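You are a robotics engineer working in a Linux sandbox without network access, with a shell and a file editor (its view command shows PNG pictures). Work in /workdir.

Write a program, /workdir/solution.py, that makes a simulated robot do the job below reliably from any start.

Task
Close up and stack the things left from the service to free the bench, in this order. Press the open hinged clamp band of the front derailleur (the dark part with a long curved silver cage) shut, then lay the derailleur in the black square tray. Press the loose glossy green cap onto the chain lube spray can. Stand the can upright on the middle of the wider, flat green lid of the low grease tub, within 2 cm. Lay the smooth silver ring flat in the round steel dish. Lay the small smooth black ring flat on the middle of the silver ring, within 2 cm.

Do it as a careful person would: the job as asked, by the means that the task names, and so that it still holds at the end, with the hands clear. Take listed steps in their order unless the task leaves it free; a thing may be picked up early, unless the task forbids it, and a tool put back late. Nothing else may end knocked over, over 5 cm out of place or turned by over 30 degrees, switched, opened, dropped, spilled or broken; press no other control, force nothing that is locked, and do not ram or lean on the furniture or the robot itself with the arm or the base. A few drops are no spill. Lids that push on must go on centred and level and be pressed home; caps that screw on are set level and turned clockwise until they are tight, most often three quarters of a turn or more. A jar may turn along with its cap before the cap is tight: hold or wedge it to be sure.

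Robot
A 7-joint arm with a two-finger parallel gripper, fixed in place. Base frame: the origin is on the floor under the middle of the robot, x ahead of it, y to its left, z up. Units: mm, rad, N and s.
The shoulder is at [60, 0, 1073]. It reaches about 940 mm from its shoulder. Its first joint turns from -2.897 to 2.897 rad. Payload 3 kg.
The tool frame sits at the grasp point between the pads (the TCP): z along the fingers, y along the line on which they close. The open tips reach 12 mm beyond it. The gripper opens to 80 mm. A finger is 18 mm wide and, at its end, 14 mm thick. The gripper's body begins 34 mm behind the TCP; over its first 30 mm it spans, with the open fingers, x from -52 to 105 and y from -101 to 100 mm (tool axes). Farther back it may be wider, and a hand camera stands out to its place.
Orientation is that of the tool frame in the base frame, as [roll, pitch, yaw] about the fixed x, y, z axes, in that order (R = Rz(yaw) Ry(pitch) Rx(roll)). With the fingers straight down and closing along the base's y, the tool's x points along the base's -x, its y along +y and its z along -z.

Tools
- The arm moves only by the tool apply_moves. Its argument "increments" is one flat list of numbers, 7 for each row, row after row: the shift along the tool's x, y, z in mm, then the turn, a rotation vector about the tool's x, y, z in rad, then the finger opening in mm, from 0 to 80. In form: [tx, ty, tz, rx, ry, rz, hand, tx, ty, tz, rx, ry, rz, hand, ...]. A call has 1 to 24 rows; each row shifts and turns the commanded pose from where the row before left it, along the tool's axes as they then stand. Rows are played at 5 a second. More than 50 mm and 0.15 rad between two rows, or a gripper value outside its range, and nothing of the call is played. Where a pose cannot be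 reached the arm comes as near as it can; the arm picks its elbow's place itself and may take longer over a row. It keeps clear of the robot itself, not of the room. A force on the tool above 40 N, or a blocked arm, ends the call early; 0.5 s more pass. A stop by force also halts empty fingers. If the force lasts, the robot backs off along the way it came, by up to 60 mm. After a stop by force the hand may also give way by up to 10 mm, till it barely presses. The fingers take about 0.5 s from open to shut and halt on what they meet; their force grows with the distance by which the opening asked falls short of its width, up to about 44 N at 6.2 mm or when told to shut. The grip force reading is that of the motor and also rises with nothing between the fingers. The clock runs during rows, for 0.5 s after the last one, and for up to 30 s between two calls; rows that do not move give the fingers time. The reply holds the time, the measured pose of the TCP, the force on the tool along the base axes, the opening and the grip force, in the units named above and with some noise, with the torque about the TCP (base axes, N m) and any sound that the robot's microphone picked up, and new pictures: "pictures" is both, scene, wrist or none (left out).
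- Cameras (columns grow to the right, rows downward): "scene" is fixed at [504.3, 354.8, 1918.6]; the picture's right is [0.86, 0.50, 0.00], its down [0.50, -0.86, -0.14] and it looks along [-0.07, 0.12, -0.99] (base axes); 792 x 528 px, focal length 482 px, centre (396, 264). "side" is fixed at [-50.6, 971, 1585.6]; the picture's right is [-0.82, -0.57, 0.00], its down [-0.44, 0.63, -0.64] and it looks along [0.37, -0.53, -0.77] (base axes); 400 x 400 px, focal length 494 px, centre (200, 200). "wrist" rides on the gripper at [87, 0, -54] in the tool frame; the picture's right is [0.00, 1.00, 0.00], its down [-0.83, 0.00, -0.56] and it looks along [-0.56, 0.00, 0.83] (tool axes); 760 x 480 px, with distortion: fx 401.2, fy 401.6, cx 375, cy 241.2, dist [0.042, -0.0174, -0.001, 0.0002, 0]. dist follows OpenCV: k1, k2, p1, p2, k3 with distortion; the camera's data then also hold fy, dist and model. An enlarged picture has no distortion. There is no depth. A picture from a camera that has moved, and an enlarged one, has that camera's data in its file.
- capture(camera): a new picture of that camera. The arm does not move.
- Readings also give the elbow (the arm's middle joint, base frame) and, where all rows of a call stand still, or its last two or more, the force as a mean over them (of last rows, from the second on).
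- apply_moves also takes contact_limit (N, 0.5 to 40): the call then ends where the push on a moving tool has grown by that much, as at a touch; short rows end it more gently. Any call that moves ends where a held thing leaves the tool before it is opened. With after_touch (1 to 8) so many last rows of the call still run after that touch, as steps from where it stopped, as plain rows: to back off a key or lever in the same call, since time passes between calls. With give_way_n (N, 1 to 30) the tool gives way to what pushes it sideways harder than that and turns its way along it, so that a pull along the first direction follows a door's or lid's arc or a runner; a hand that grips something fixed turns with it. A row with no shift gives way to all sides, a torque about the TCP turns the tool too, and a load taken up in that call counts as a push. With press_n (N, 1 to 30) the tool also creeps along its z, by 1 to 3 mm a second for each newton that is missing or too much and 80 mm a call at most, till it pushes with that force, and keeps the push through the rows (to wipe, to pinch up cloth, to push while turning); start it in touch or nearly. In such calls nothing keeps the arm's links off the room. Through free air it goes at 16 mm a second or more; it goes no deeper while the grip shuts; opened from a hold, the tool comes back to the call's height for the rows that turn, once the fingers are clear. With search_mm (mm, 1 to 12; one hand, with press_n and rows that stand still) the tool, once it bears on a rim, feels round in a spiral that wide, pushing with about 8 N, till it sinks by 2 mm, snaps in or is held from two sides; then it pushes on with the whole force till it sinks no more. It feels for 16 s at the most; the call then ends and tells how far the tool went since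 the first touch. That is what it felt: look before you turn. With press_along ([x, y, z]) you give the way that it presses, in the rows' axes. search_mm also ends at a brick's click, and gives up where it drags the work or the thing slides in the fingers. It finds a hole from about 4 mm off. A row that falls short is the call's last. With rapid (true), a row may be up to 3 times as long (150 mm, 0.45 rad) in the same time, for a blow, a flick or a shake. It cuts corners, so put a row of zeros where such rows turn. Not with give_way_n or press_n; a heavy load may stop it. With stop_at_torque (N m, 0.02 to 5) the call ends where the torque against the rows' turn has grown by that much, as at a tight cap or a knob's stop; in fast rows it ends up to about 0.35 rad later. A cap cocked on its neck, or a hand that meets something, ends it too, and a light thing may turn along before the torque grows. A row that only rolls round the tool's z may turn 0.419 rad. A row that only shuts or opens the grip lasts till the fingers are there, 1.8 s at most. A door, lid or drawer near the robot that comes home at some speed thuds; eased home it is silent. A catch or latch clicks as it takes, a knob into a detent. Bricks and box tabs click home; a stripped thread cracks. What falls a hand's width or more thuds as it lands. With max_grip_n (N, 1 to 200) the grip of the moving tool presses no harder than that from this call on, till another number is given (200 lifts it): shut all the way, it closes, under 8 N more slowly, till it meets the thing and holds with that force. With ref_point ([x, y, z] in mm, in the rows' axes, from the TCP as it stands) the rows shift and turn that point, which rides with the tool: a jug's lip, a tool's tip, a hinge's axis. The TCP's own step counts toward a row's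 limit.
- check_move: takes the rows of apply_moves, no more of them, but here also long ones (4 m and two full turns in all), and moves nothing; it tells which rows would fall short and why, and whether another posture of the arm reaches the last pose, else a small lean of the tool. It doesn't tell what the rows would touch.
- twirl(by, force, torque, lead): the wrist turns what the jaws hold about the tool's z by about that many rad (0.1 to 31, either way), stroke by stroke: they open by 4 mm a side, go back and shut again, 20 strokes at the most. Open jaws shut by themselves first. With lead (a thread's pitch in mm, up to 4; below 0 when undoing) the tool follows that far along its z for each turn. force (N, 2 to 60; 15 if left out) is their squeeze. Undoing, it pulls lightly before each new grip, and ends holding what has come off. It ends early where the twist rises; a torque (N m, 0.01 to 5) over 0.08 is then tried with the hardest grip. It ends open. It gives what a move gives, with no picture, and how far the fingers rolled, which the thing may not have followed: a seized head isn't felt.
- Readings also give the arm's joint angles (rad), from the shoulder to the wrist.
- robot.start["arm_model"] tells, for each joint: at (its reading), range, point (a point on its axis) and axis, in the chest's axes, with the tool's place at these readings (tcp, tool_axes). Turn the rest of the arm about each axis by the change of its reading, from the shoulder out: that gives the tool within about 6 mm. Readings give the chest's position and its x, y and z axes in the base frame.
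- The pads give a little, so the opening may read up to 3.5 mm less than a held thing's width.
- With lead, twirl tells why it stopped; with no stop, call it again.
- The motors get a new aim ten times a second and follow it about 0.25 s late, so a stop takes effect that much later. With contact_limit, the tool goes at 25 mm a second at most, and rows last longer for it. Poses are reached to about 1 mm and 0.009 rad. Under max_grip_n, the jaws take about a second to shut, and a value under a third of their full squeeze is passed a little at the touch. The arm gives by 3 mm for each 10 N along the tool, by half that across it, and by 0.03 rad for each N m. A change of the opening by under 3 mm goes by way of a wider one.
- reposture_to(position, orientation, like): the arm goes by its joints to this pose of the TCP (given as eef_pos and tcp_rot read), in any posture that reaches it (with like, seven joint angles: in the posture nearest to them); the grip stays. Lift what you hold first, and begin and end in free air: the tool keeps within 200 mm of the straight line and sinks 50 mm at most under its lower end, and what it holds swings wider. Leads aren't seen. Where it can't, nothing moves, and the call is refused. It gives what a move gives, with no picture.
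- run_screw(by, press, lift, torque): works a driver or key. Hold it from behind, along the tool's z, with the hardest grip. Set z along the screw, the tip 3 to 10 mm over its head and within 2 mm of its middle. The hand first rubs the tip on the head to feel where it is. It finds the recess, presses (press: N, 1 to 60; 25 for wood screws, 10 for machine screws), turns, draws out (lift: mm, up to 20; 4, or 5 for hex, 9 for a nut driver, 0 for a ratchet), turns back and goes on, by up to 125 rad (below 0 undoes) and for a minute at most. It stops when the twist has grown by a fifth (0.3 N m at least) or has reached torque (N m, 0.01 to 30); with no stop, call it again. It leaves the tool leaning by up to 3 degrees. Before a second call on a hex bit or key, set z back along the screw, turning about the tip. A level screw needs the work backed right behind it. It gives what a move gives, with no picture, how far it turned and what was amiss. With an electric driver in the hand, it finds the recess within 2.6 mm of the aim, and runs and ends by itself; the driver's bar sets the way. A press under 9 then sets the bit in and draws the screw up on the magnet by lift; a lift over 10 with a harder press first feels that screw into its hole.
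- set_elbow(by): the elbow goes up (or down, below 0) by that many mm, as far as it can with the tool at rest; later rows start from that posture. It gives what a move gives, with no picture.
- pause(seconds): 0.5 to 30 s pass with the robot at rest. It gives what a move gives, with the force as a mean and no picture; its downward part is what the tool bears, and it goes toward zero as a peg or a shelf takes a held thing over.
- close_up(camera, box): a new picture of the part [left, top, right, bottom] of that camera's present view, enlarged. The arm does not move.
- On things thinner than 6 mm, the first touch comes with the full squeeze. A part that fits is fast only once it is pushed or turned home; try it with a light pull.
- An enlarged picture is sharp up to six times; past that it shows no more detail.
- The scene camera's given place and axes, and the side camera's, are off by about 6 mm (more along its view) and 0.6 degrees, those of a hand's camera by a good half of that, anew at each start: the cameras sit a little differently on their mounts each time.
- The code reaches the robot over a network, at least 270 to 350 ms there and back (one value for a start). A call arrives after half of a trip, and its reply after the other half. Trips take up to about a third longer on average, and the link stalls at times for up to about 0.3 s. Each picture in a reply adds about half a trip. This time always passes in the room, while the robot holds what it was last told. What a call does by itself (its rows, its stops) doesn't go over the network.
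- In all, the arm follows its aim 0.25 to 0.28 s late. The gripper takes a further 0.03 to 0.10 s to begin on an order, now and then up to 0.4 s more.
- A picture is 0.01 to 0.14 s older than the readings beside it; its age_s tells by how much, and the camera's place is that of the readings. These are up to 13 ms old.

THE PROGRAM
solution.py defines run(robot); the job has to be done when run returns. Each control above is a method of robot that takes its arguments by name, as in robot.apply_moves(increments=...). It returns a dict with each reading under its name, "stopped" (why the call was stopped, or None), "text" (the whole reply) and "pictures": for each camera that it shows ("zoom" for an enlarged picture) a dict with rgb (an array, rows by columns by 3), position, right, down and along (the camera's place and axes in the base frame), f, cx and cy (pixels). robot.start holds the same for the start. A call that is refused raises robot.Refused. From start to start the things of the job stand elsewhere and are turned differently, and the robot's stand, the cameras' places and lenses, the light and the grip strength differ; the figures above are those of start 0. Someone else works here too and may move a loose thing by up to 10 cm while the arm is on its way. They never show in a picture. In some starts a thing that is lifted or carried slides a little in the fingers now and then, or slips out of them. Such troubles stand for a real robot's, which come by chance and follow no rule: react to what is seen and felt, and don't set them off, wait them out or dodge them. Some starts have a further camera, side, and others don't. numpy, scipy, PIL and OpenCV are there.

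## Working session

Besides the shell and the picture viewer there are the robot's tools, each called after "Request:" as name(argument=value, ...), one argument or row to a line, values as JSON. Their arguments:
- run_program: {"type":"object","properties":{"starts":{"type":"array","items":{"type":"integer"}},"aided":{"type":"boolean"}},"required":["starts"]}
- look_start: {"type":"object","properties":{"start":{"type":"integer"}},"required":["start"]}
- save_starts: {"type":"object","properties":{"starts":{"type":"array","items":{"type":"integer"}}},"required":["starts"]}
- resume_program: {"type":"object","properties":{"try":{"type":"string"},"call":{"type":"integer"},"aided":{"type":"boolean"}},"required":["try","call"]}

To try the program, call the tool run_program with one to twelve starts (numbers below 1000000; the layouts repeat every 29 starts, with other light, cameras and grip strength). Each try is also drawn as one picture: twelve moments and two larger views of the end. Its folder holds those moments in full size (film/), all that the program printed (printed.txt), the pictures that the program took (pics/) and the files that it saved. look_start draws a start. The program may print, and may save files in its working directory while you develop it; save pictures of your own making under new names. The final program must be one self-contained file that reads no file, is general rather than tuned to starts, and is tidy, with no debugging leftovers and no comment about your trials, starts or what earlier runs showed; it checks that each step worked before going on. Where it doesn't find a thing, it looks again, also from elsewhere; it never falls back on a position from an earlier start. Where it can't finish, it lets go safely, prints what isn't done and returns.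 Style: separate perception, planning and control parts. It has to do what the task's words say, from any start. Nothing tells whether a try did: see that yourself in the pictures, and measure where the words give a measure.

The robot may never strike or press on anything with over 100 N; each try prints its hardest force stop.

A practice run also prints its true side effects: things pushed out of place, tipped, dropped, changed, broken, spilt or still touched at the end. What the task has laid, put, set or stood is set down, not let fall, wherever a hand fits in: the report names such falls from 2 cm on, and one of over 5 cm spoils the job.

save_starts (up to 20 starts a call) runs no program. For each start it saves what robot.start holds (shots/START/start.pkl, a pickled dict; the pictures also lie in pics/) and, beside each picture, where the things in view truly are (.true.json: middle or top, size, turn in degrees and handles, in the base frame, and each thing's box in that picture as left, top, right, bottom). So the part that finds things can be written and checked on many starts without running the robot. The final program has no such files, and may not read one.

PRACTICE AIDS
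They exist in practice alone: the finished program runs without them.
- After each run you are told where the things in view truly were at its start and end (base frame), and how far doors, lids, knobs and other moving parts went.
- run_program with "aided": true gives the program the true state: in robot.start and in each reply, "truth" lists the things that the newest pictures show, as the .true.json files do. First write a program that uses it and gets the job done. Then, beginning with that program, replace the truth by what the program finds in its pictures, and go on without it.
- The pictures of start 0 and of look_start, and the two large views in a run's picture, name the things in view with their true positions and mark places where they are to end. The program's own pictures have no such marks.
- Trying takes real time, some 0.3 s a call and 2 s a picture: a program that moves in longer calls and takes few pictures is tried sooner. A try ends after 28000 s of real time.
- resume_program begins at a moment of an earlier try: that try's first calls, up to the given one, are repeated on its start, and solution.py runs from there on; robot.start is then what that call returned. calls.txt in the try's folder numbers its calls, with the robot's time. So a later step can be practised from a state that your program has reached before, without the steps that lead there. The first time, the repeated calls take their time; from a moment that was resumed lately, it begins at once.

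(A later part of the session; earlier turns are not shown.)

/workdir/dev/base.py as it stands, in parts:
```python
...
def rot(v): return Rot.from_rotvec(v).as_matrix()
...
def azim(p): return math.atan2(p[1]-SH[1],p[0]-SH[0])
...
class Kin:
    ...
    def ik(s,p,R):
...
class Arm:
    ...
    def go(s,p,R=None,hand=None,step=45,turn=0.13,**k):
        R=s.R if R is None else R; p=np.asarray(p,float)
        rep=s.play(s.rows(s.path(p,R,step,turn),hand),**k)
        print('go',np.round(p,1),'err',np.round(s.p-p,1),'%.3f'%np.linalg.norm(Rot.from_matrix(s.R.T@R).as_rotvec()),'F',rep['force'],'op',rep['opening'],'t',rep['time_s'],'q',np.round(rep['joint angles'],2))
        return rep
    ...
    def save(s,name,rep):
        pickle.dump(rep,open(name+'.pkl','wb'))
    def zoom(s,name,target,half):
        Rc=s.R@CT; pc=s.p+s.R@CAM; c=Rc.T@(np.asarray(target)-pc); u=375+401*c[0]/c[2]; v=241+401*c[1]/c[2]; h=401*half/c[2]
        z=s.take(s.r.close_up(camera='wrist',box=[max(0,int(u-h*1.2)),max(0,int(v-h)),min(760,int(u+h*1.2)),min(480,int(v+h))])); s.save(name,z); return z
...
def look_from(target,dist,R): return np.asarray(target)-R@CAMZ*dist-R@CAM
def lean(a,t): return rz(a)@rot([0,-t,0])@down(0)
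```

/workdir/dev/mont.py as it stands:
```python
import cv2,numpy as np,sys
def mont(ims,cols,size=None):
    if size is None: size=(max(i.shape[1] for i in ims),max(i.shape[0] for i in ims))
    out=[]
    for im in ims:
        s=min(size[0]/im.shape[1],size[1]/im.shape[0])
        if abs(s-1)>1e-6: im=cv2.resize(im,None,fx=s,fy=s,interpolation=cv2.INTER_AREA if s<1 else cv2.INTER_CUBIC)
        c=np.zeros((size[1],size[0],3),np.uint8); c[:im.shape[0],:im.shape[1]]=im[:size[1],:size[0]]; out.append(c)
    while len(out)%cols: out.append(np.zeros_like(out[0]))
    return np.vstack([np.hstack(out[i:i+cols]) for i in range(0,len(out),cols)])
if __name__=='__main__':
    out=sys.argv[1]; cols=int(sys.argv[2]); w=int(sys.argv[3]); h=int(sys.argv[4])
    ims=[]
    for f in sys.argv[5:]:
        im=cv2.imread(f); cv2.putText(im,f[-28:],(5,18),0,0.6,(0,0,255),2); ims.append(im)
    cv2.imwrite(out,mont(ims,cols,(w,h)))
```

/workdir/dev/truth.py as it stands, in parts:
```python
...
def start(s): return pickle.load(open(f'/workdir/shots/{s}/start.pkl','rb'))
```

```bash
cd /workdir; cat > dev/e2.py <<'E'
def run(robot):
    a=Arm(robot)
    T={t['name']:np.array(t.get('centre',t.get('top'))) for t in robot.start['truth']}
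    def view(name,d,dist,yaw,tilt,half,hi=1050):
        R=lean(azim(d)+yaw,tilt); p=look_from(d,dist,R)
        if a.kin.ik(p,R) is None: print('skip',name); return
        if np.linalg.norm(a.p-p)>60 and min(a.p[2],p[2])<hi:
            a.go([a.p[0],a.p[1],max(a.p[2],hi)]); a.go([p[0],p[1],max(p[2],hi)],R)
        a.go(p,R)
        a.zoom(name,d,half)
    d=T['front derailleur']+[-10,10,10]
    view('der0',d,260,0,0.6,100,950)
    view('der1',d,260,-1.2,0,100,950)
    view('der2',d,260,-2.2,0,100,950)
    view('der3',d,260,3.14,0,100,950)
    view('der4',d,260,1.6,0,100,950)
    view('der5',d,260,3.14,-0.55,100,950)
    view('der6',d,260,1.6,-0.55,100,950)
    view('der7',d,260,-1.6,-0.55,100,950)
    d=T['gear tray']
    view('tray0',d,300,0,0.6,130,950)
    view('tray1',d,300,3.14,0,130,950)
    for n,k,h in [('headset spacer','blk',35),('headset cup','sil',35),('steel parts dish','dish',90),('lid','cap',50),('grease tub lid','tub',60),('chain lube can','can',110)]:
        d=T[n]; dist=330 if k in('can','tub') else 260
        view(k+'0',d,dist,0,0.6,h)
        view(k+'1',d,dist,3.14,0,h)
        view(k+'2',d,dist,3.14,-0.5,h)
    d=T['chain lube can']+[0,0,60]
    view('can3',d,220,3.14,-0.85,50)
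    view('can4',d,200,0,0.6,50)
E
cat dev/base.py dev/e2.py > solution.py
```

```text
(no output)
```

Request:
run_program(
  starts=[0],
  aided=true,
)

```text
start 0: the program crashed; ended at 9 s after 3 calls; force stops 0; side effects: none; picture: runs/004_start0/film.png
truly, at the start (base frame, mm): derailleur clamp band middle [569.0, 411.0, 798.0], turned to 100.0 degrees (shut 0.0, open 100.0); front derailleur middle [525.0, 406.0, 778.0], turned 134.0 degrees; gear tray top [728.0, 289.0, 763.0], turned 64.0 degrees; chain lube can middle [312.0, 670.0, 841.0], turned 77.0 degrees; grease tub lid middle [237.0, 746.0, 802.0], turned -45.0 degrees; headset cup middle [462.0, 552.0, 766.0], turned 40.0 degrees; parts dish top [295.0, 491.0, 774.0], turned 46.0 degrees; headset spacer middle [405.0, 384.0, 765.0], turned 177.0 degrees; steel parts dish middle [295.0, 491.0, 781.0], turned 46.0 degrees; lid middle [156.0, 636.0, 783.0], turned -45.0 degrees
truly, at the end (base frame, mm): derailleur clamp band middle [569.0, 411.0, 798.0], turned to 100.0 degrees (shut 0.0, open 100.0); front derailleur middle [525.0, 406.0, 778.0], turned 134.0 degrees; gear tray top [728.0, 289.0, 763.0], turned 64.0 degrees; chain lube can middle [312.0, 670.0, 841.0], turned 77.0 degrees; grease tub lid middle [237.0, 746.0, 802.0], turned -45.0 degrees; headset cup middle [462.0, 552.0, 766.0], turned 40.0 degrees; parts dish top [295.0, 491.0, 774.0], turned 46.0 degrees; headset spacer middle [405.0, 384.0, 765.0], turned 177.0 degrees; derailleur cable arm middle [444.0, 373.0, 798.0], turned to -0.0 degrees (shut 0.0, open 25.0); derailleur cage middle [512.0, 441.0, 802.0], slid to -0.0 (shut 0.0, open 12.0); steel parts dish middle [295.0, 491.0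, 781.0], turned 46.0 degrees; 16-tooth sprocket middle [629.0, 544.0, 761.0], turned -45.0 degrees; worn brake pad middle [543.0, 624.0, 765.0], turned -55.0 degrees; gear tray middle [728.0, 289.0, 777.0], turned 64.0 degrees; new brake pad middle [586.0, 665.0, 765.0], turned -46.0 degrees; left pedal spindle middle [506.0, 684.0, 772.0], turned to -0.0 degrees (shut 0.0, open 360.0)
truly, parts that move: derailleur clamp band turns from 0 (shut) to 100 (open) degrees: 100 at the start, 100 to 100 on the way, 100 at the end; derailleur cable arm turns from 0 (shut) to 25 (open) degrees: -0 at the start, -0 to -0 on the way, -0 at the end; derailleur cage slides from 0 (shut) to 12 (open) mm: -0 at the start, -0 to -0 on the way, -0 at the end; left pedal spindle turns from 0 (shut) to 360 (open) degrees: -0 at the start, -0 to -0 on the way, -0 at the end
go [484.  387.6 954.3] err [-0.4  0.6 -0.6] 0.002 F [0.0, 0.6, 0.0] op 79.8 t 8.5 q [ 0.96  0.16 -0.11  2.45  0.62 -0.08 -3.66]
Traceback (most recent call last):
  File "solution.py", line 108, in run
    view('der0',d,260,0,0.6,100,950)
    ~~~~^^^^^^^^^^^^^^^^^^^^^^^^^^^^
  File "solution.py", line 106, in view
    a.zoom(name,d,half)
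    ~~~~~~^^^^^^^^^^^^^
  File "solution.py", line 90, in zoom
    z=s.take(s.r.close_up(camera='wrist',box=[max(0,int(u-h*1.2)),max(0,int(v-h)),min(760,int(u+h*1.2)),min(480,int(v+h))])); s.save(name,z); return z
  File "solution.py", line 53, in take
    s.last=rep; s.p=np.array(rep['eef_pos'],float); s.R=Rot.from_euler('xyz',rep['tcp_rot']).as_matrix(); return rep
                             ~~~^^^^^^^^^^^
KeyError: 'eef_pos'
```

```bash
cd /workdir; sed -i 's/z=s.take(s.r.close_up(\(.*\))); s.save(name,z)/z=s.r.close_up(\1); z["pose"]=(s.p,s.R); s.save(name,z)/' dev/base.py; grep -n close_up dev/base.py; sed -i "s/view('der0',d,260,0,0.6,100,950)/view('der0',d,260,3.14,0.6,100,950)/; s/view(k+'0',d,dist,0,0.6,h)/view(k+'0',d,dist,1.6,0.3,h)/; s/view('tray0',d,300,0,0.6/view('tray0',d,300,1.6,0.5/; s/view('can4',d,200,0,0.6,50)/view('can4',d,200,1.6,0.6,50)/" dev/e2.py; cat dev/base.py dev/e2.py > solution.py
```

```text
90:        z=s.r.close_up(camera='wrist',box=[max(0,int(u-h*1.2)),max(0,int(v-h)),min(760,int(u+h*1.2)),min(480,int(v+h))]); z["pose"]=(s.p,s.R); s.save(name,z); return z
```

Request:
run_program(
  starts=[0],
  aided=true,
)

```text
start 0: the program ran to its end; ended at 169 s after 101 calls; force stops 0; side effects: none; picture: runs/005_start0/film.png
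truly, at the start (base frame, mm): derailleur clamp band middle [569.0, 411.0, 798.0], turned to 100.0 degrees (shut 0.0, open 100.0); front derailleur middle [525.0, 406.0, 778.0], turned 134.0 degrees; gear tray top [728.0, 289.0, 763.0], turned 64.0 degrees; chain lube can middle [312.0, 670.0, 841.0], turned 77.0 degrees; grease tub lid middle [237.0, 746.0, 802.0], turned -45.0 degrees; headset cup middle [462.0, 552.0, 766.0], turned 40.0 degrees; parts dish top [295.0, 491.0, 774.0], turned 46.0 degrees; headset spacer middle [405.0, 384.0, 765.0], turned 177.0 degrees; steel parts dish middle [295.0, 491.0, 781.0], turned 46.0 degrees; lid middle [156.0, 636.0, 783.0], turned -45.0 degrees
truly, at the end (base frame, mm): derailleur clamp band middle [569.0, 411.0, 798.0], turned to 100.0 degrees (shut 0.0, open 100.0); front derailleur middle [525.0, 406.0, 778.0], turned 134.0 degrees; gear tray top [728.0, 289.0, 763.0], turned 64.0 degrees; chain lube can middle [312.0, 670.0, 841.0], turned 77.0 degrees; grease tub lid middle [237.0, 746.0, 802.0], turned -45.0 degrees; headset cup middle [462.0, 552.0, 766.0], turned 40.0 degrees; parts dish top [295.0, 491.0, 774.0], turned 46.0 degrees; headset spacer middle [405.0, 384.0, 765.0], turned 177.0 degrees; left pedal middle [460.0, 714.0, 772.0], turned -33.0 degrees; grease tub middle [237.0, 746.0, 782.0], turned -45.0 degrees; left pedal spindle middle [506.0, 684.0, 772.0], turned to -0.0 degrees (shut 0.0, open 360.0); steel parts dish middle [295.0, 491.0, 781.0], turned 46.0 degrees; lid middle [156.0, 636.0, 783.0], turned -45.0 degrees; worn brake pad middle [543.0, 624.0, 765.0], turned -55.0 degrees; tyre lever middle [344.0, 856.0, 764.0], turned 39.0 degrees; right pedal middle [530.0, 799.0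, 772.0], turned -53.0 degrees
truly, parts that move: derailleur clamp band turns from 0 (shut) to 100 (open) degrees: 100 at the start, 100 to 100 on the way, 100 at the end; derailleur cage slides from 0 (shut) to 12 (open) mm: -0 at the start, -0 to -0 on the way, -0 at the end; derailleur cable arm turns from 0 (shut) to 25 (open) degrees: -0 at the start, -0 to -0 on the way, -0 at the end; left pedal spindle turns from 0 (shut) to 360 (open) degrees: -0 at the start, -0 to -0 on the way, -0 at the end; kickstand foot slides from 0 (shut) to 40 (open) mm: 0 at the start, 0 to 0 on the way, 0 at the end; kickstand lock collar turns from 0 (shut) to 180 (open) degrees: -0 at the start, -0 to -0 on the way, -0 at the end; bell lever turns from 0 (shut) to 20 (open) degrees: -0 at the start, -0 to -0 on the way, -0 at the end
50. ] err [ 0.4  0.5 -1.3] 0.000 F [-0.7, 0.6, -0.1] op 79.8 t 128.6 q [ 1.64  0.95 -0.76  0.85  0.88  1.59  1.3 ]
go [ 214.1  650.1 1050. ] err [-0.5 -1.5 -1.1] 0.005 F [0.0, 0.7, 0.8] op 79.8 t 132.1 q [ 2.03  0.52 -0.86  1.6   0.42  1.21 -0.25]
go [ 214.1  650.1 1020.9] err [ 1.7  1.9 -0.3] 0.007 F [0.3, 0.5, 0.6] op 79.8 t 133.1 q [ 2.    0.56 -0.83  1.61  0.44  1.17 -0.25]
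go [ 215.8  652.  1050. ] err [-1.2 -0.4  1.2] 0.002 F [0.6, 0.5, 0.0] op 79.8 t 134.8 q [ 2.    0.53 -0.83  1.57  0.4   1.22 -0.23]
go [ 192.5  559.8 1050. ] err [-2.2 -1.2 -1.2] 0.003 F [-0.1, -0.1, -0.3] op 79.8 t 136.6 q [ 2.37 -0.12 -1.04  2.39 -0.27  0.32  0.2 ]
go [192.5 559.8 946.8] err [ 2.1 -0.4  1. ] 0.006 F [0.0, -0.2, -0.8] op 79.8 t 138.1 q [ 2.07  0.21 -0.64  2.4   0.7   0.1  -0.55]
go [ 194.6  559.4 1050. ] err [-0.3  0.6 -1.6] 0.006 F [0.0, 0.3, 0.7] op 79.8 t 140.2 q [ 2.35 -0.1  -1.03  2.38 -0.23  0.32  0.17]
go [ 284.1  679.6 1079.2] err [-0.8  0.3  1.1] 0.004 F [-0.1, -0.1, 0.2] op 79.8 t 144.1 q [ 1.75  0.75 -0.92  1.22  0.86  1.54  1.21]
go [ 284.1  679.6 1079.2] err [0.9 0.7 0.6] 0.002 F [0.0, -0.5, -0.6] op 79.8 t 145.2 q [ 1.75  0.75 -0.92  1.22  0.86  1.54  1.21]
go [ 277.2  577.8 1059.9] err [-0.5  0.6 -1.3] 0.011 F [-1.1, 0.3, 0.2] op 79.8 t 149.2 q [ 2.08  0.36 -0.97  1.81  0.33  1.14 -0.22]
go [ 276.7  578.4 1058.6] err [0.3 0.1 0.2] 0.005 F [-0.2, -0.7, -0.8] op 79.8 t 151.1 q [ 2.08  0.36 -0.97  1.81  0.33  1.14 -0.22]
go [ 244.3  490.9 1050. ] err [-0.9  0.2 -0.3] 0.009 F [0.6, 1.2, 0.5] op 79.8 t 152.8 q [ 2.05 -0.3  -0.88  2.52 -0.61  0.37  0.45]
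go [244.3 490.9 985.8] err [-0.3 -2.   0.4] 0.005 F [0.6, 0.3, 0.6] op 79.8 t 154.1 q [ 2.2  -0.13 -1.06  2.58 -0.47  0.14  0.35]
go [ 244.   488.9 1050. ] err [-0.6 -0.3  1.9] 0.002 F [1.1, 0.0, -0.7] op 79.8 t 156.1 q [ 2.09 -0.34 -0.92  2.52 -0.63  0.39  0.45]
go [ 269.5  557.4 1050. ] err [ 1.1  1.5 -2.4] 0.001 F [0.4, -0.5, 0.7] op 79.8 t 157.6 q [ 2.    0.08 -0.91  2.45 -0.57 -0.25  0.53]
go [269.5 557.4 957.8] err [ 1.2 -1.2 -0.1] 0.004 F [-0.1, -0.8, 1.1] op 79.8 t 158.8 q [ 1.87  0.38 -0.8   2.46 -0.52 -0.53  0.6 ]
go [ 270.7  556.2 1050. ] err [-0.2  0.8 -0.1] 0.004 F [1.0, 0.6, 1.0] op 79.8 t 160.8 q [ 2.01  0.06 -0.9   2.47 -0.48 -0.24  0.44]
go [ 351.6  656.4 1050. ] err [-1.1 -0.3  1.9] 0.004 F [0.4, -0.2, -0.5] op 79.8 t 167.3 q [0.6  0.74 0.62 1.23 0.2  1.36 1.39]
go [ 351.6  656.4 1007.3] err [ 0.2 -1.1  0.5] 0.007 F [0.4, 0.7, -0.2] op 79.8 t 168.3 q [0.6  0.77 0.61 1.28 0.2  1.29 1.35]
```

```bash
cd /workdir; cat > dev/showp.py <<'E'
import sys,pickle,cv2,numpy as np
from mont import mont
run=sys.argv[1]; cols=int(sys.argv[2]); w=int(sys.argv[3]); h=int(sys.argv[4])
ims=[]
for n in sys.argv[5:]:
    try: d=pickle.load(open(f'{run}/{n}.pkl','rb'))
    except FileNotFoundError: continue
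    for k,p in d['pictures'].items():
        im=np.ascontiguousarray(p['rgb'][:,:,::-1]); cv2.putText(im,n,(5,18),0,0.6,(0,0,255),2); ims.append(im)
cv2.imwrite('/workdir/view/m1.png',mont(ims,cols,(w,h)))
E
python3 dev/showp.py runs/005_start0 3 580 480 der{0..7} tray0;cp view/m1.png view/m2.png;  python3 dev/showp.py runs/005_start0 4 435 360 tray1 {blk,sil,dish,cap,tub,can}{0..4}
```

```text
(no output)
```

View /workdir/view/m2.png

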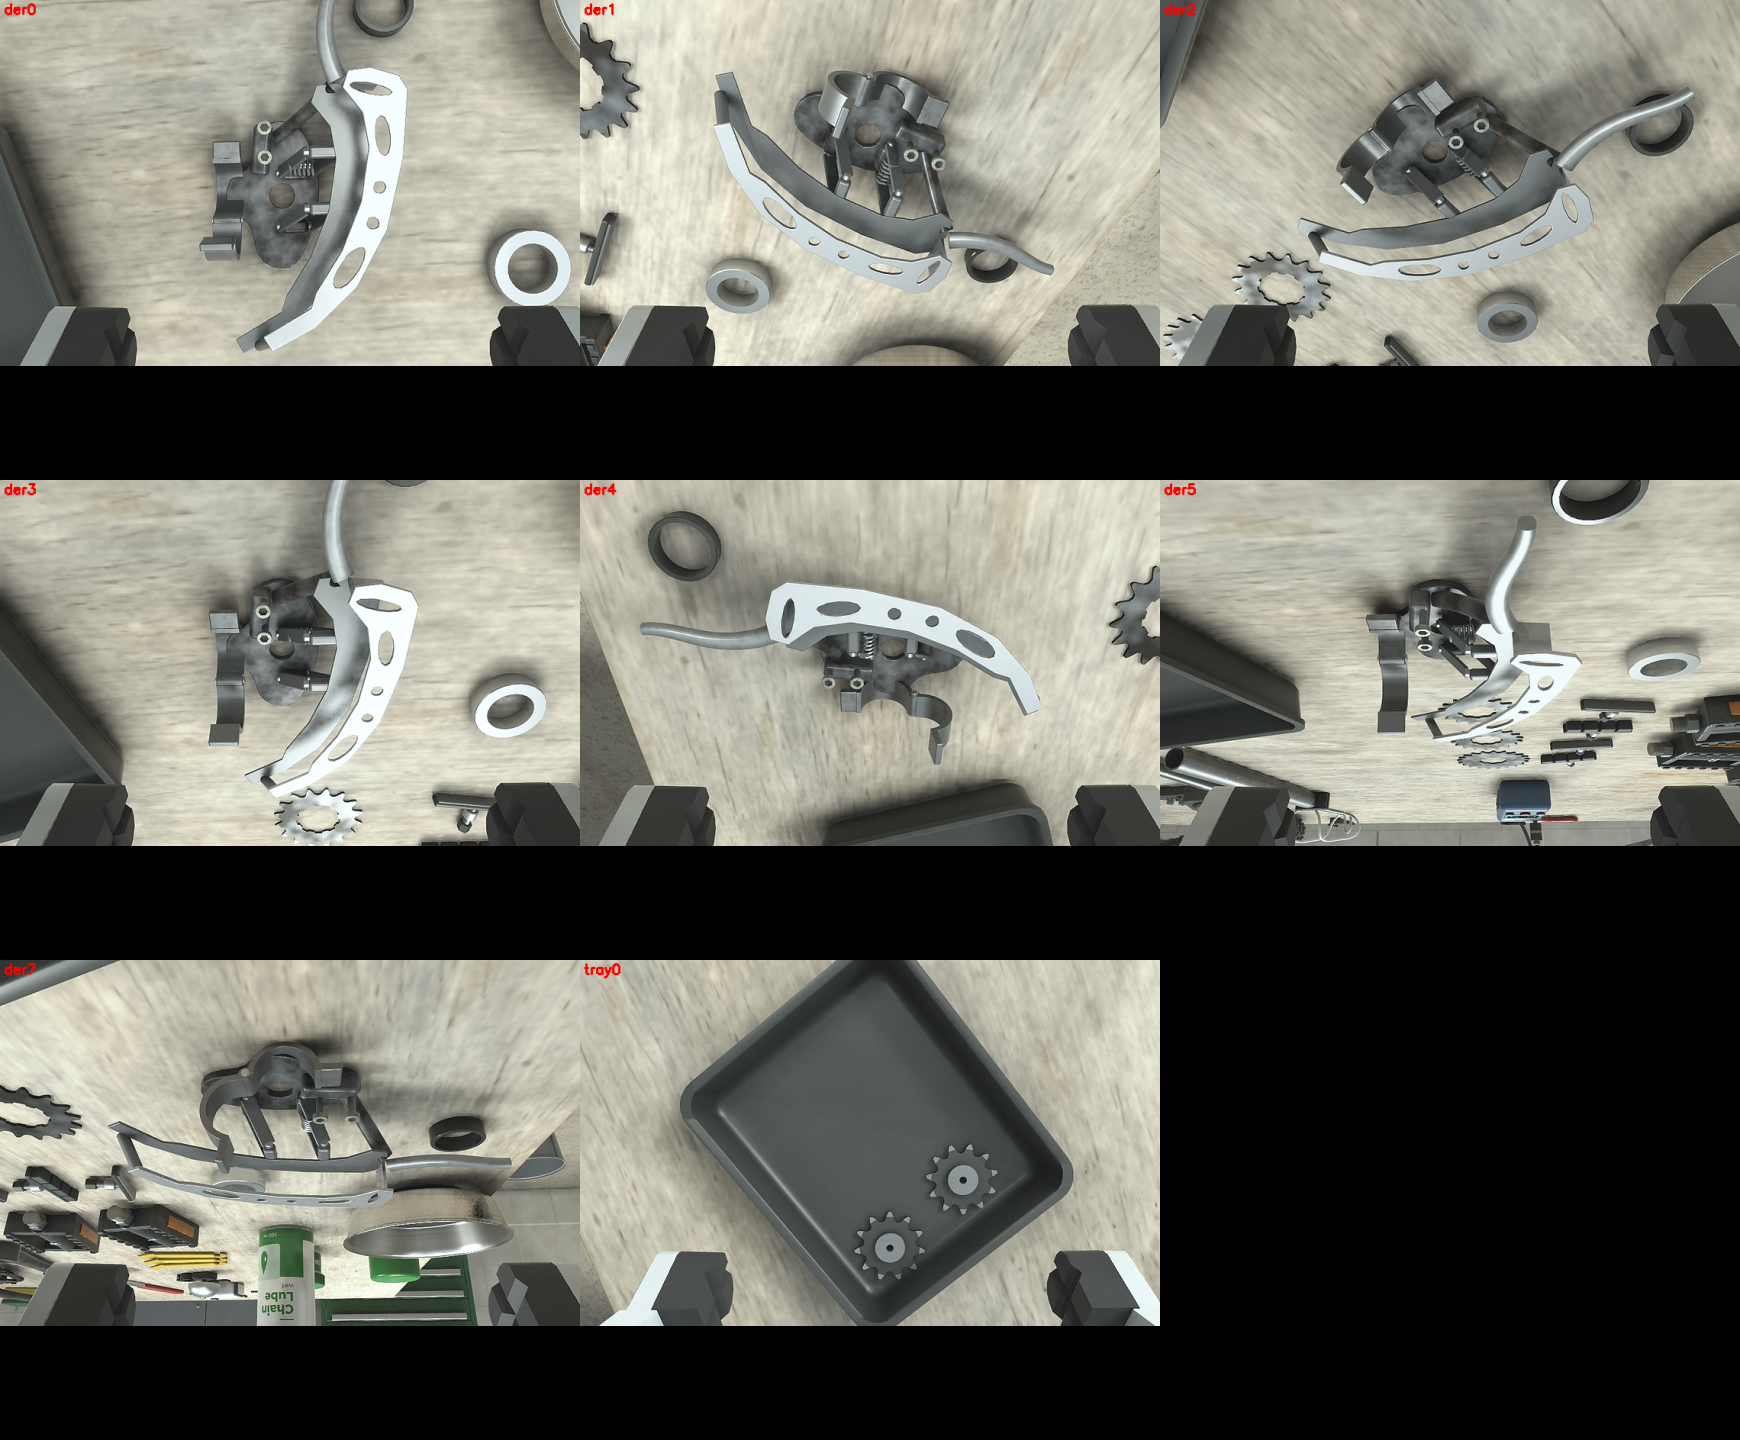

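View /workdir/view/m1.png

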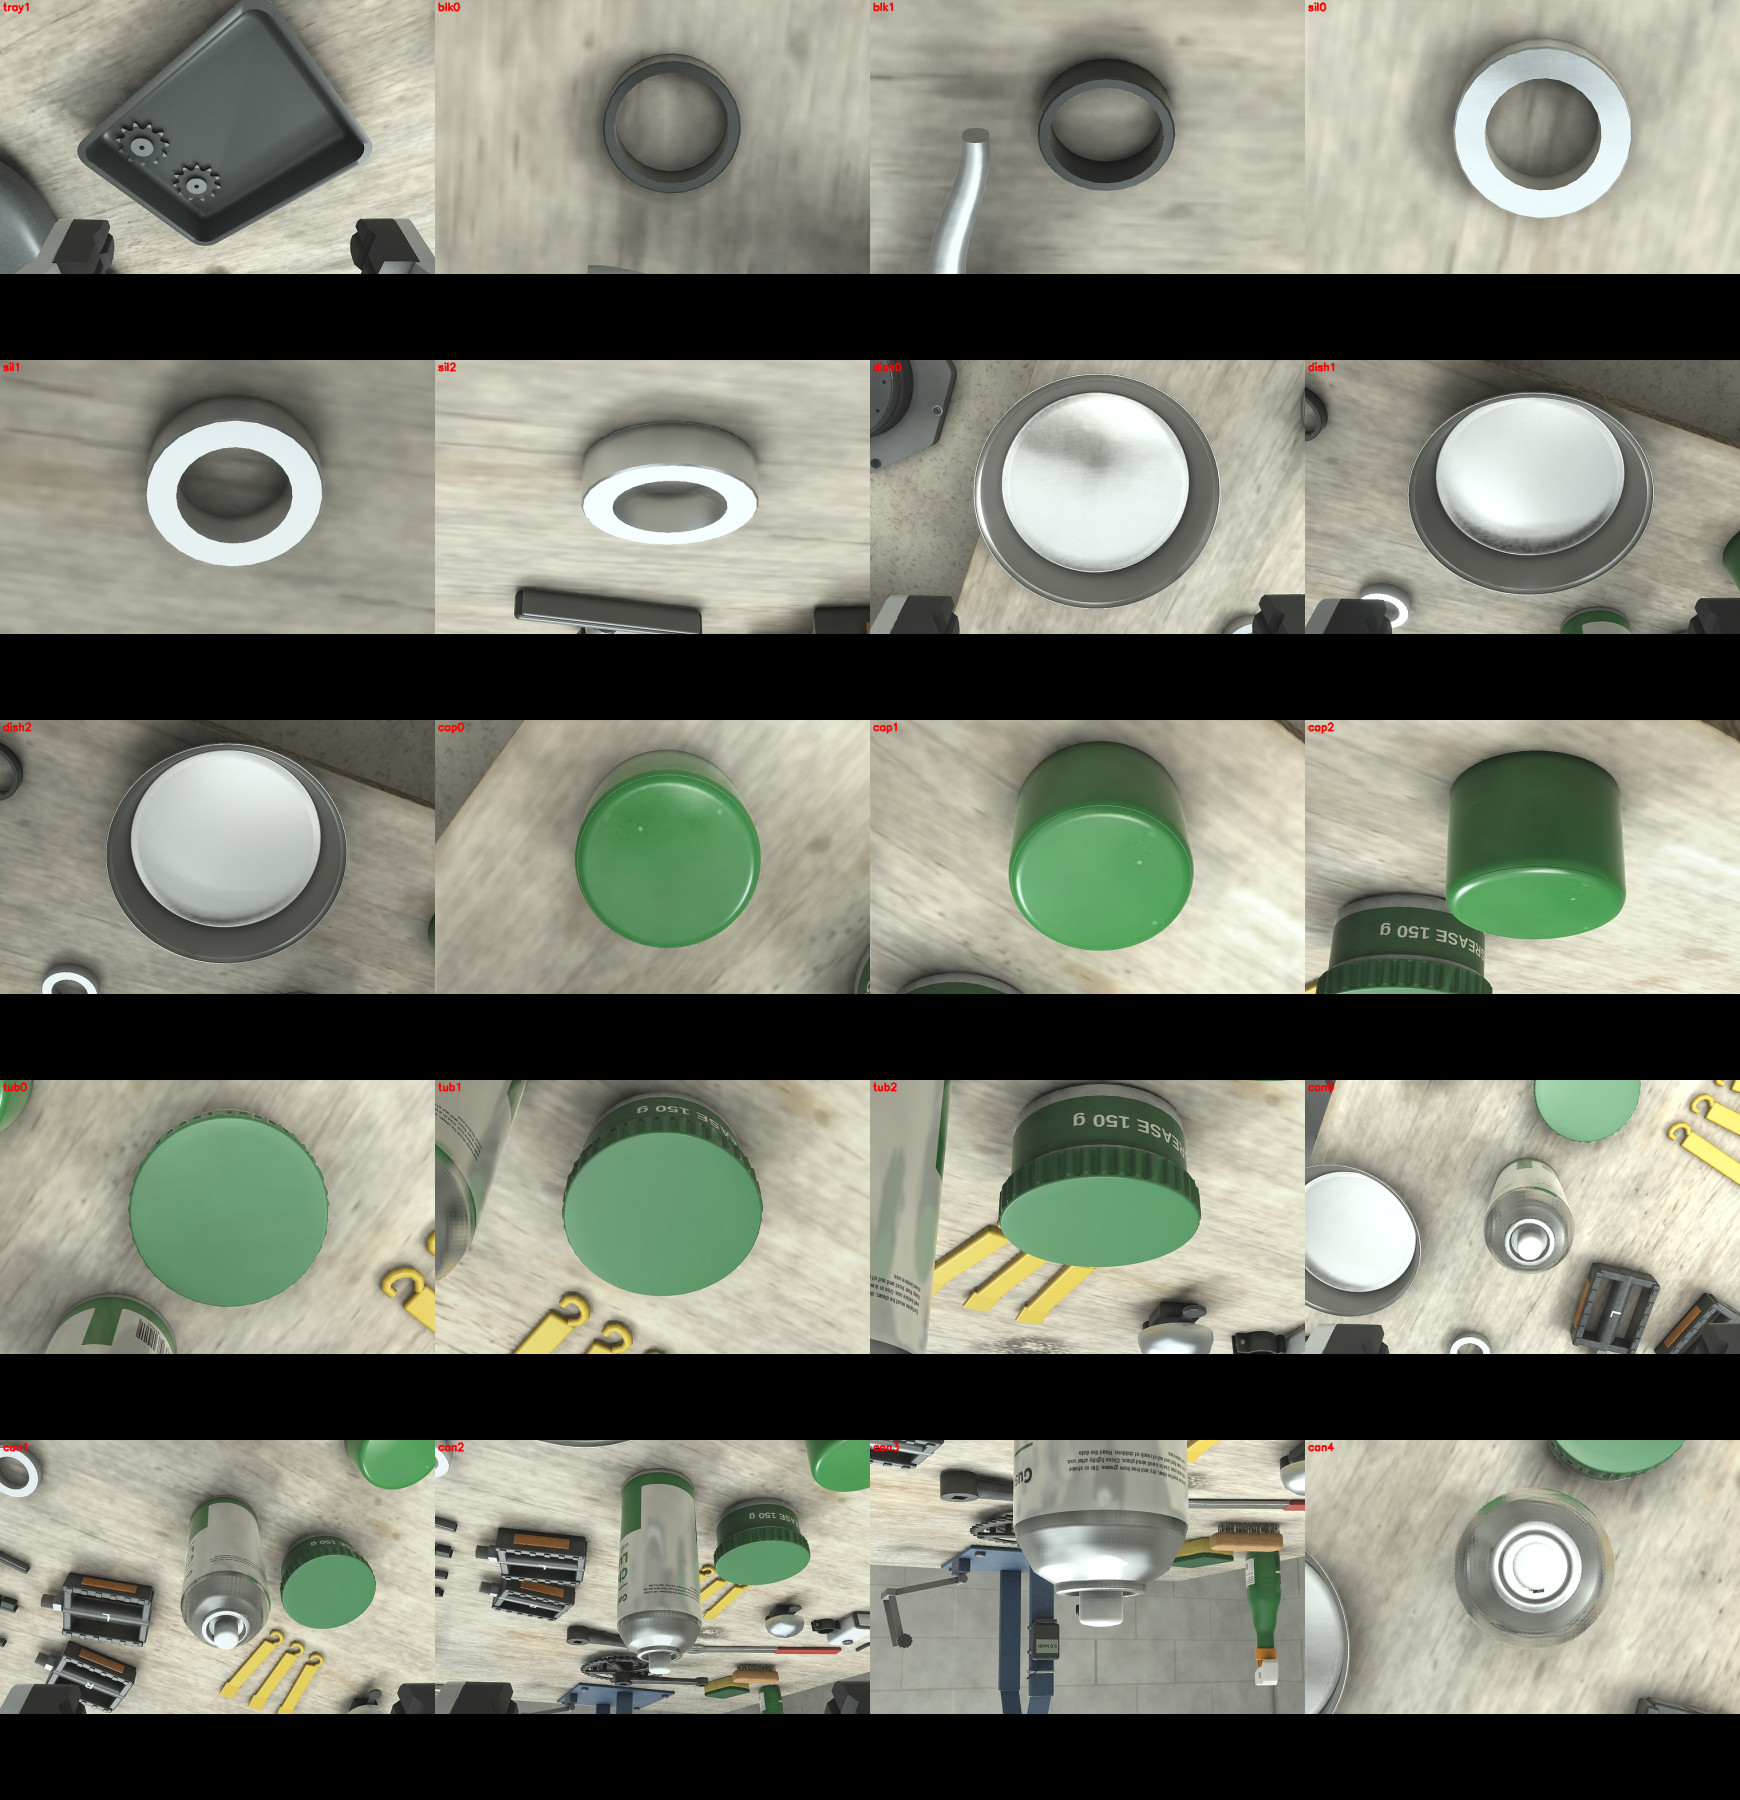

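```bash
cd /workdir; cat > dev/vis.py <<'E'
from base import *
from scipy.optimize import least_squares
class View:
    def __init__(s,pic,fix=None):
        s.rgb=pic['rgb']; s.h,s.w=s.rgb.shape[:2]
        s.p0=np.array(pic['position'],float)
        u,_,vt=np.linalg.svd(np.column_stack([pic['right'],pic['down'],pic['along']])); s.R0=u@vt
        s.f=np.array([pic['f'],pic.get('fy',pic['f'])]); s.c=np.array([pic['cx'],pic['cy']])-0.5
        s.dist=pic.get('dist'); s.set(np.zeros(6) if fix is None else fix)
    def set(s,fix):
        s.p=s.p0+s.R0@fix[:3]; s.R=s.R0@rot(fix[3:6])
    def project(s,P):
        c=(P-s.p)@s.R; z=np.maximum(c[...,2:],1e-3); n=c[...,:2]/z
        if s.dist is not None:
            k1,k2,p1,p2=s.dist[:4]; x,y=n[...,0],n[...,1]; r=np.minimum(x*x+y*y,2); g=1+k1*r+k2*r*r
            n=np.stack([x*g+2*p1*x*y+p2*(r+2*x*x),y*g+p1*(r+2*y*y)+2*p2*x*y],-1)
        return n*s.f+s.c
    def rays(s,uv):
        n=(np.asarray(uv,float)-s.c)/s.f
        if s.dist is not None:
            n=cv2.undistortPoints(n.reshape(-1,1,2),np.eye(3),np.array(s.dist)).reshape(n.shape)
        return np.concatenate([n,np.ones(n.shape[:-1]+(1,))],-1)@s.R.T
    def on_plane(s,uv,z):
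        d=s.rays(uv); return s.p+d*((z-s.p[2])/d[...,2:])
    def plan(s,img,origin,size,res,R=np.eye(3)):
        g=np.stack(np.meshgrid(np.arange(size[0])*res,np.arange(size[1])*res,indexing='xy'),-1)
        uv=s.project(np.asarray(origin)+g@R[:,:2].T).astype(np.float32)
        ok=(uv[...,0]>1)&(uv[...,0]<s.w-2)&(uv[...,1]>1)&(uv[...,1]<s.h-2)
        return cv2.remap(img,uv[...,0],uv[...,1],cv2.INTER_LINEAR,borderMode=cv2.BORDER_REPLICATE),ok
def load(run,n,fix=None):
    d=pickle.load(open(f'/workdir/runs/{run}/{n}.pkl','rb'))
    return View(list(d['pictures'].values())[0],fix)
def texture_ties(views,centre,half,res,reach):
    n=int(2*half/res); o=np.array(centre)-[half,half,0]; P=[]
    for v in views:
        g=cv2.cvtColor(v.rgb,cv2.COLOR_RGB2GRAY).astype(np.float32)
        im,ok=v.plan(np.log(g+10),o,(n,n),res)
        dark=cv2.dilate((im<np.median(im[ok])-0.55).astype(np.uint8),np.ones((9,9)))>0 if ok.any() else ok
        P.append((cv2.GaussianBlur(im,(0,0),0.6/res)-cv2.GaussianBlur(im,(0,0),3/res),ok&~dark,ok))
    w=int(14/res); r=int(reach/res); out=[]
    for i in range(len(views)):
      for j in range(i+1,len(views)):
        for y in range(w+r,n-w-r,w):
          for x in range(w+r,n-w-r,w):
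            if not(P[i][1][y-w:y+w,x-w:x+w].all() and P[j][1][y-w:y+w,x-w:x+w].all()): continue
            m=cv2.matchTemplate(P[j][0][y-w-r:y+w+r,x-w-r:x+w+r],P[i][0][y-w:y+w,x-w:x+w],cv2.TM_CCOEFF_NORMED)
            b,a=np.unravel_index(m.argmax(),m.shape)
            if m[b,a]<0.7 or min(a,b)==0 or max(a,b)==2*r: continue
            q=m[b-1:b+2,a-1:a+2]; g=np.array([q[1,2]-q[1,0],q[2,1]-q[0,1]])/2
            xy=(q[2,2]+q[0,0]-q[0,2]-q[2,0])/4
            H=-np.array([[q[1,2]+q[1,0]-2*q[1,1],xy],[xy,q[2,1]+q[0,1]-2*q[1,1]]])
            e,V=np.linalg.eigh(H)
            if e[0]<=1e-4: continue
            d=np.linalg.solve(H,g)
            if np.abs(d).max()>1.5: continue
            A=o+np.array([x,y,0])*res; B=A+np.array([a-r+d[0],b-r+d[1],0])*res
            out.append((i,j,views[i].rays(views[i].project(A))@views[i].R,views[j].rays(views[j].project(B))@views[j].R,(V*np.sqrt(e/e[1])).T))
    return [(views[i],views[j],a,b,W) for i,j,a,b,W in out]
def solve_mount(ties,x0,z0):
    p=[np.array([t[k].p0 for t in ties]) for k in (0,1)]; R=[np.array([t[k].R0 for t in ties]) for k in (0,1)]
    d=[np.array([t[k] for t in ties]) for k in (2,3)]; W=np.array([t[4] for t in ties])
    def res(x):
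        Q=[]
        for k in (0,1):
            o=p[k]+R[k]@x[:3]; r=np.einsum('nij,nj->ni',R[k],d[k]@rot(x[3:6]).T); Q.append((o+r*((x[6]-o[:,2:])/r[:,2:]))[:,:2])
        return np.einsum('nij,nj->ni',W,Q[0]-Q[1]).ravel()
    x=np.r_[x0,z0]
    for sc in (3,1,0.3): x=least_squares(res,x,loss='cauchy',f_scale=sc,x_scale=[1,1,1,.003,.003,.003,1]).x
    return x,res(x)
E
cat > dev/t2.py <<'E'
from vis import *
run='005_start0'
groups=[(['der0','der1','der2','der3','der4','blk0','blk1','sil0','sil1','tray0','tray1'],[540,400,760],260),(['cap0','cap1','dish0','dish1','tub0','tub1','can0','can1'],[260,620,760],230)]
x=np.r_[np.zeros(6),760]
for reach in (12,3):
    ties=[]
    for names,c,half in groups:
        ties+=texture_ties([load(run,n,x[:6]) for n in names],[c[0],c[1],x[6]],half,0.5,reach)
    x,r=solve_mount(ties,x[:6],x[6]); print(len(ties),x.round(4),np.median(np.abs(r)),np.mean(np.abs(r)<0.3))
np.save('fix0.npy',x)
E
cd dev; time python3 t2.py
```

```text
903 [-4.510400e+00  4.048800e+00 -2.904500e+00  2.800000e-03 -9.000000e-04
  2.700000e-03  7.595422e+02] 0.06063720494476017 0.9601328903654485
984 [-4.568000e+00  4.063900e+00 -2.895600e+00  2.900000e-03 -8.000000e-04
  2.800000e-03  7.595384e+02] 0.05099803896613876 0.9903455284552846
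real	0m15.981s
user	0m12.898s
sys	0m2.289s
```

```bash
cd /workdir; cat > dev/t3.py <<'E'
from vis import *
from mont import mont
import sys
fix=np.load('fix0.npy'); Z=fix[6]
Rd=rz(math.radians(134)); od=np.array([524.6,406.4,Z])
def grid(im,x0,y0,res,step=10):
    im=np.ascontiguousarray(im[::-1,:,::-1]); h,w=im.shape[:2]; ov=im.copy()
    for x in range(int(math.ceil(x0/step))*step,int(x0+w*res),step):
        u=int(round((x-x0)/res)); cv2.line(ov,(u,0),(u,h),(0,255,255) if x else (0,0,255),1); cv2.putText(im,str(x),(u+2,12),0,0.4,(0,0,255),1);cv2.putText(ov,str(x),(u+2,12),0,0.4,(0,0,255),1)
    for y in range(int(math.ceil(y0/step))*step,int(y0+h*res),step):
        v=h-1-int(round((y-y0)/res)); cv2.line(ov,(0,v),(w,v),(0,255,255) if y else (0,0,255),1); cv2.putText(im,str(y),(2,v-2),0,0.4,(0,0,255),1);cv2.putText(ov,str(y),(2,v-2),0,0.4,(0,0,255),1)
    return cv2.addWeighted(im,0.7,ov,0.3,0)
if __name__=='__main__':
    vs=[load('005_start0',f'der{i}',fix[:6]) for i in (0,1,2,3,4)]
    for z in np.arange(48,56,0.5):
        ims=[v.plan(v.rgb[:,:,1].astype(np.float32),od+Rd@[15,-40,z],(120,400),0.25,Rd)[0] for v in vs]
        g=[np.hypot(*np.gradient(cv2.GaussianBlur(i,(0,0),1))) for i in ims]
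        print(z,np.min(g,0).mean())
    ims=[]
    for v,z in ((vs[0],52.5),(vs[0],7),(vs[0],38)):
        ims.append(grid(v.plan(v.rgb,od+Rd@[-50,-90,z],(600,1200),1/6,Rd)[0],-50,-90,1/6))
    cv2.imwrite('../view/m1.png',np.hstack(ims))
E
cd dev; python3 t3.py
```

```text
48.0 0.64637095
48.5 0.65408796
49.0 0.65801984
49.5 0.66842246
50.0 0.7034756
50.5 0.7951578
51.0 0.8091645
51.5 0.93678087
52.0 0.9014405
52.5 0.7171566
53.0 0.6810093
53.5 0.6666031
54.0 0.66312456
54.5 0.6654972
55.0 0.6574786
55.5 0.6537189
```

View /workdir/view/m1.png

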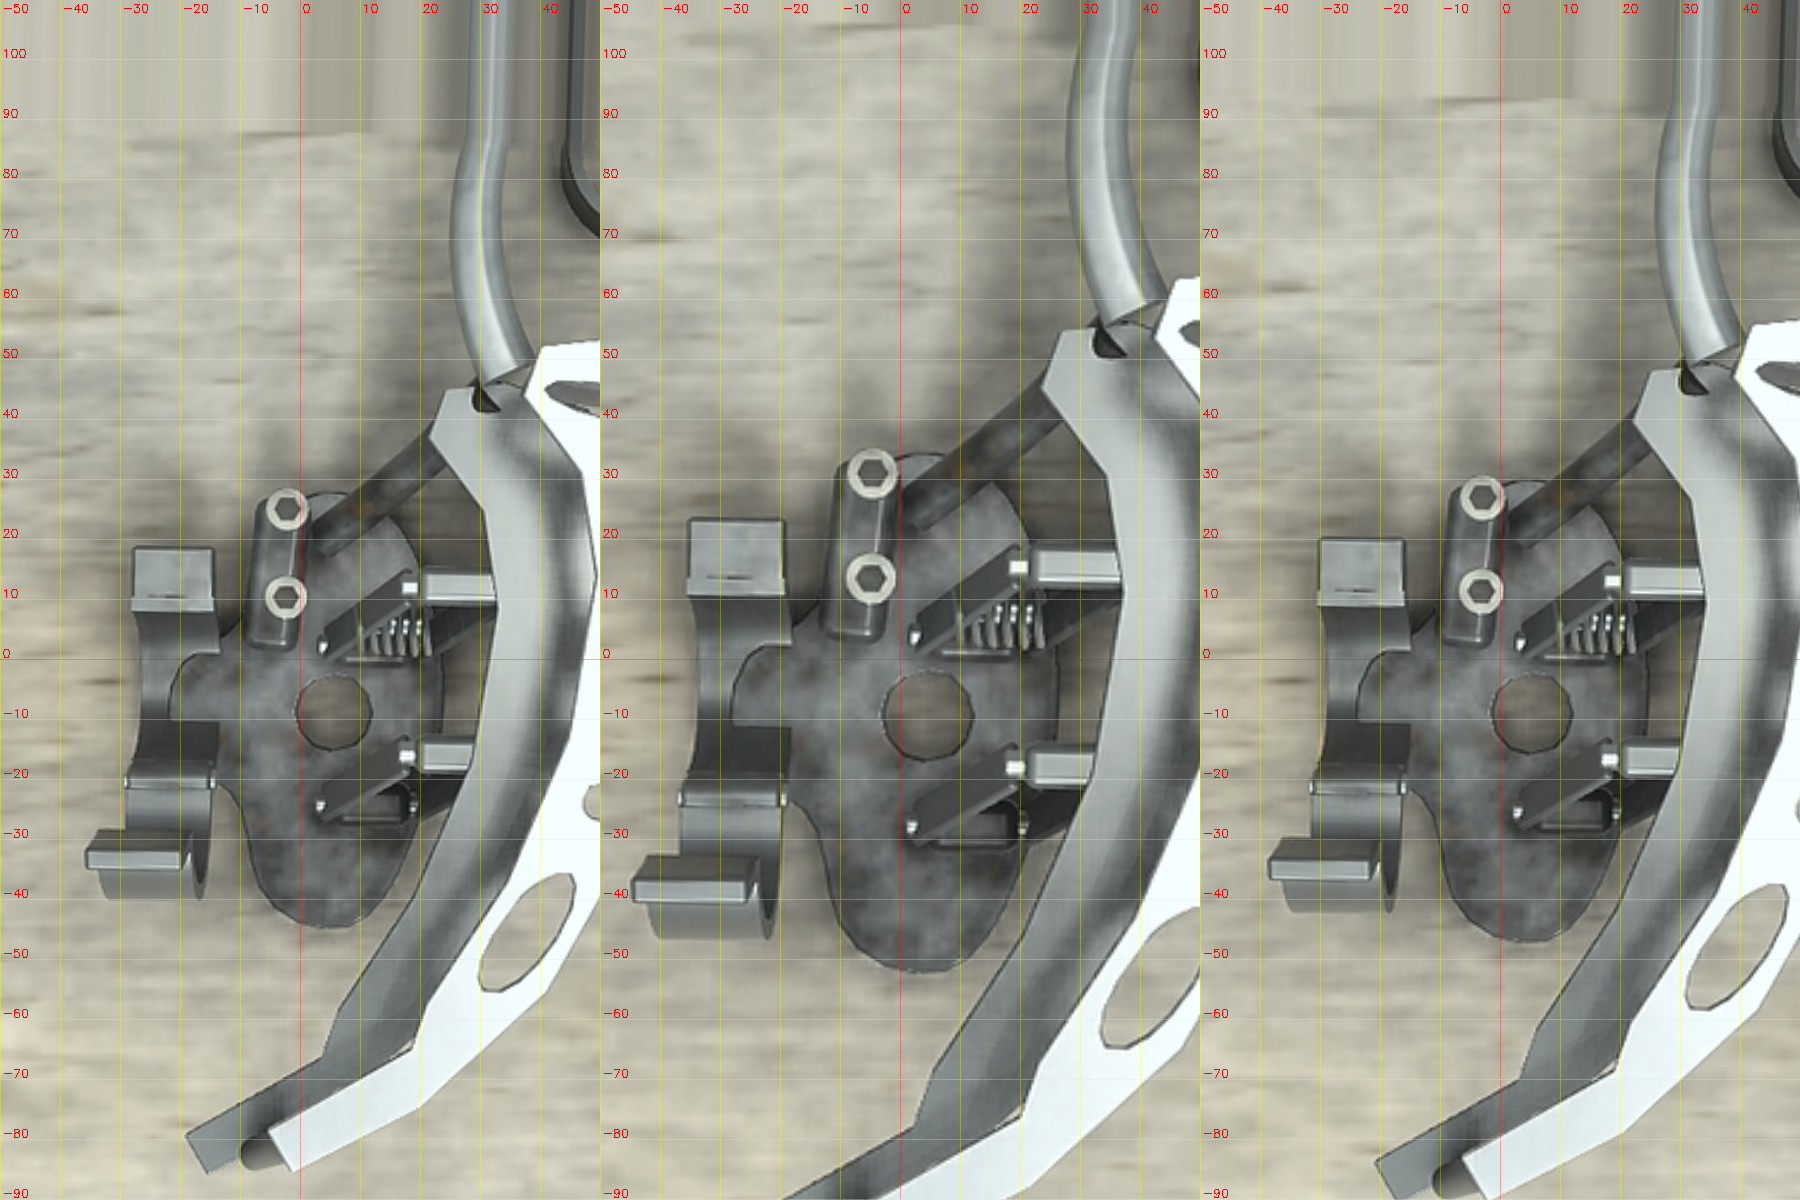

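```bash
cd /workdir; cat > dev/t4.py <<'E'
from t3 import *
vs=[load('005_start0',f'der{i}',fix[:6]) for i in (0,1,2,3,4,5,7)]
res=0.125
im,ok=vs[0].plan(vs[0].rgb,od+Rd@[-20,-100,51.7],(800,1300),res,Rd)
m=((im.min(2)>215)&ok).astype(np.uint8); m=cv2.morphologyEx(m,cv2.MORPH_OPEN,np.ones((5,5)))
n,l,st,_=cv2.connectedComponentsWithStats(m); m=(l==1+st[1:,4].argmax()).astype(np.uint8)
cs,h=cv2.findContours(m,cv2.RETR_CCOMP,cv2.CHAIN_APPROX_NONE)
for c in cs:
    if len(c)<50: continue
    P=c[:,0]*res+[-20,-100]
    if len(c)>1500: print(np.round(cv2.approxPolyDP(P.astype(np.float32),0.3,True)[:,0].astype(float),1).tolist())
    else: print(np.round(np.hstack(cv2.fitEllipse(P.astype(np.float32))),1))
S=Rd@np.array([[0,1,0],[0,0,1],[1,0,0]]).T
ims=[grid(vs[6].plan(vs[6].rgb,od+Rd@[-35,-60,-5],(800,640),1/8,S)[0],-60,-5,1/8)]
ims.append(grid(vs[1].plan(vs[1].rgb,od+Rd@[-19,-60,-5],(800,640),1/8,S)[0],-60,-5,1/8))
ims.append(grid(vs[3].plan(vs[3].rgb,od+Rd@[-40,-10,38],(800,640),1/5,Rd)[0],-40,-10,1/5))
ims.append(grid(vs[4].plan(vs[4].rgb,od+Rd@[-40,-10,38],(800,640),1/5,Rd)[0],-40,-10,1/5))
cv2.imwrite('../view/m1.png',mont(ims,2))
E
cd dev; python3 t4.py
```

```text
[[-1.4, -85.5], [-4.9, -78.9], [-3.5, -78.4], [-3.5, -79.2], [-3.1, -79.4], [-3.1, -77.9], [-2.6, -77.9], [-2.2, -78.9], [-1.8, -78.0], [-1.2, -78.0], [-1.1, -78.8], [-0.8, -77.4], [-0.1, -77.1], [-0.6, -77.0], [-0.6, -76.4], [18.6, -65.5], [21.5, -57.5], [34.9, -37.5], [45.2, -13.1], [49.8, 12.2], [49.9, 14.9], [47.2, 31.4], [37.9, 43.9], [37.9, 45.0], [40.4, 52.0], [51.8, 53.2], [65.2, 48.9], [69.1, 42.2], [66.2, 10.4], [65.6, 6.2], [64.4, 2.8], [63.9, -0.8], [63.1, -2.4], [56.9, -27.5], [42.5, -52.9], [39.8, -56.6], [19.8, -74.9]]
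[51.3 43.   6.1 21.9 77.1]
[56.6 19.4  8.  20.6  4. ]
[ 54.1  -6.2   6.6   6.7 120.7]
[ 50.3 -23.9   6.7   6.7  71.8]
[ 37.9 -45.8   9.8  24.8 143.7]
```

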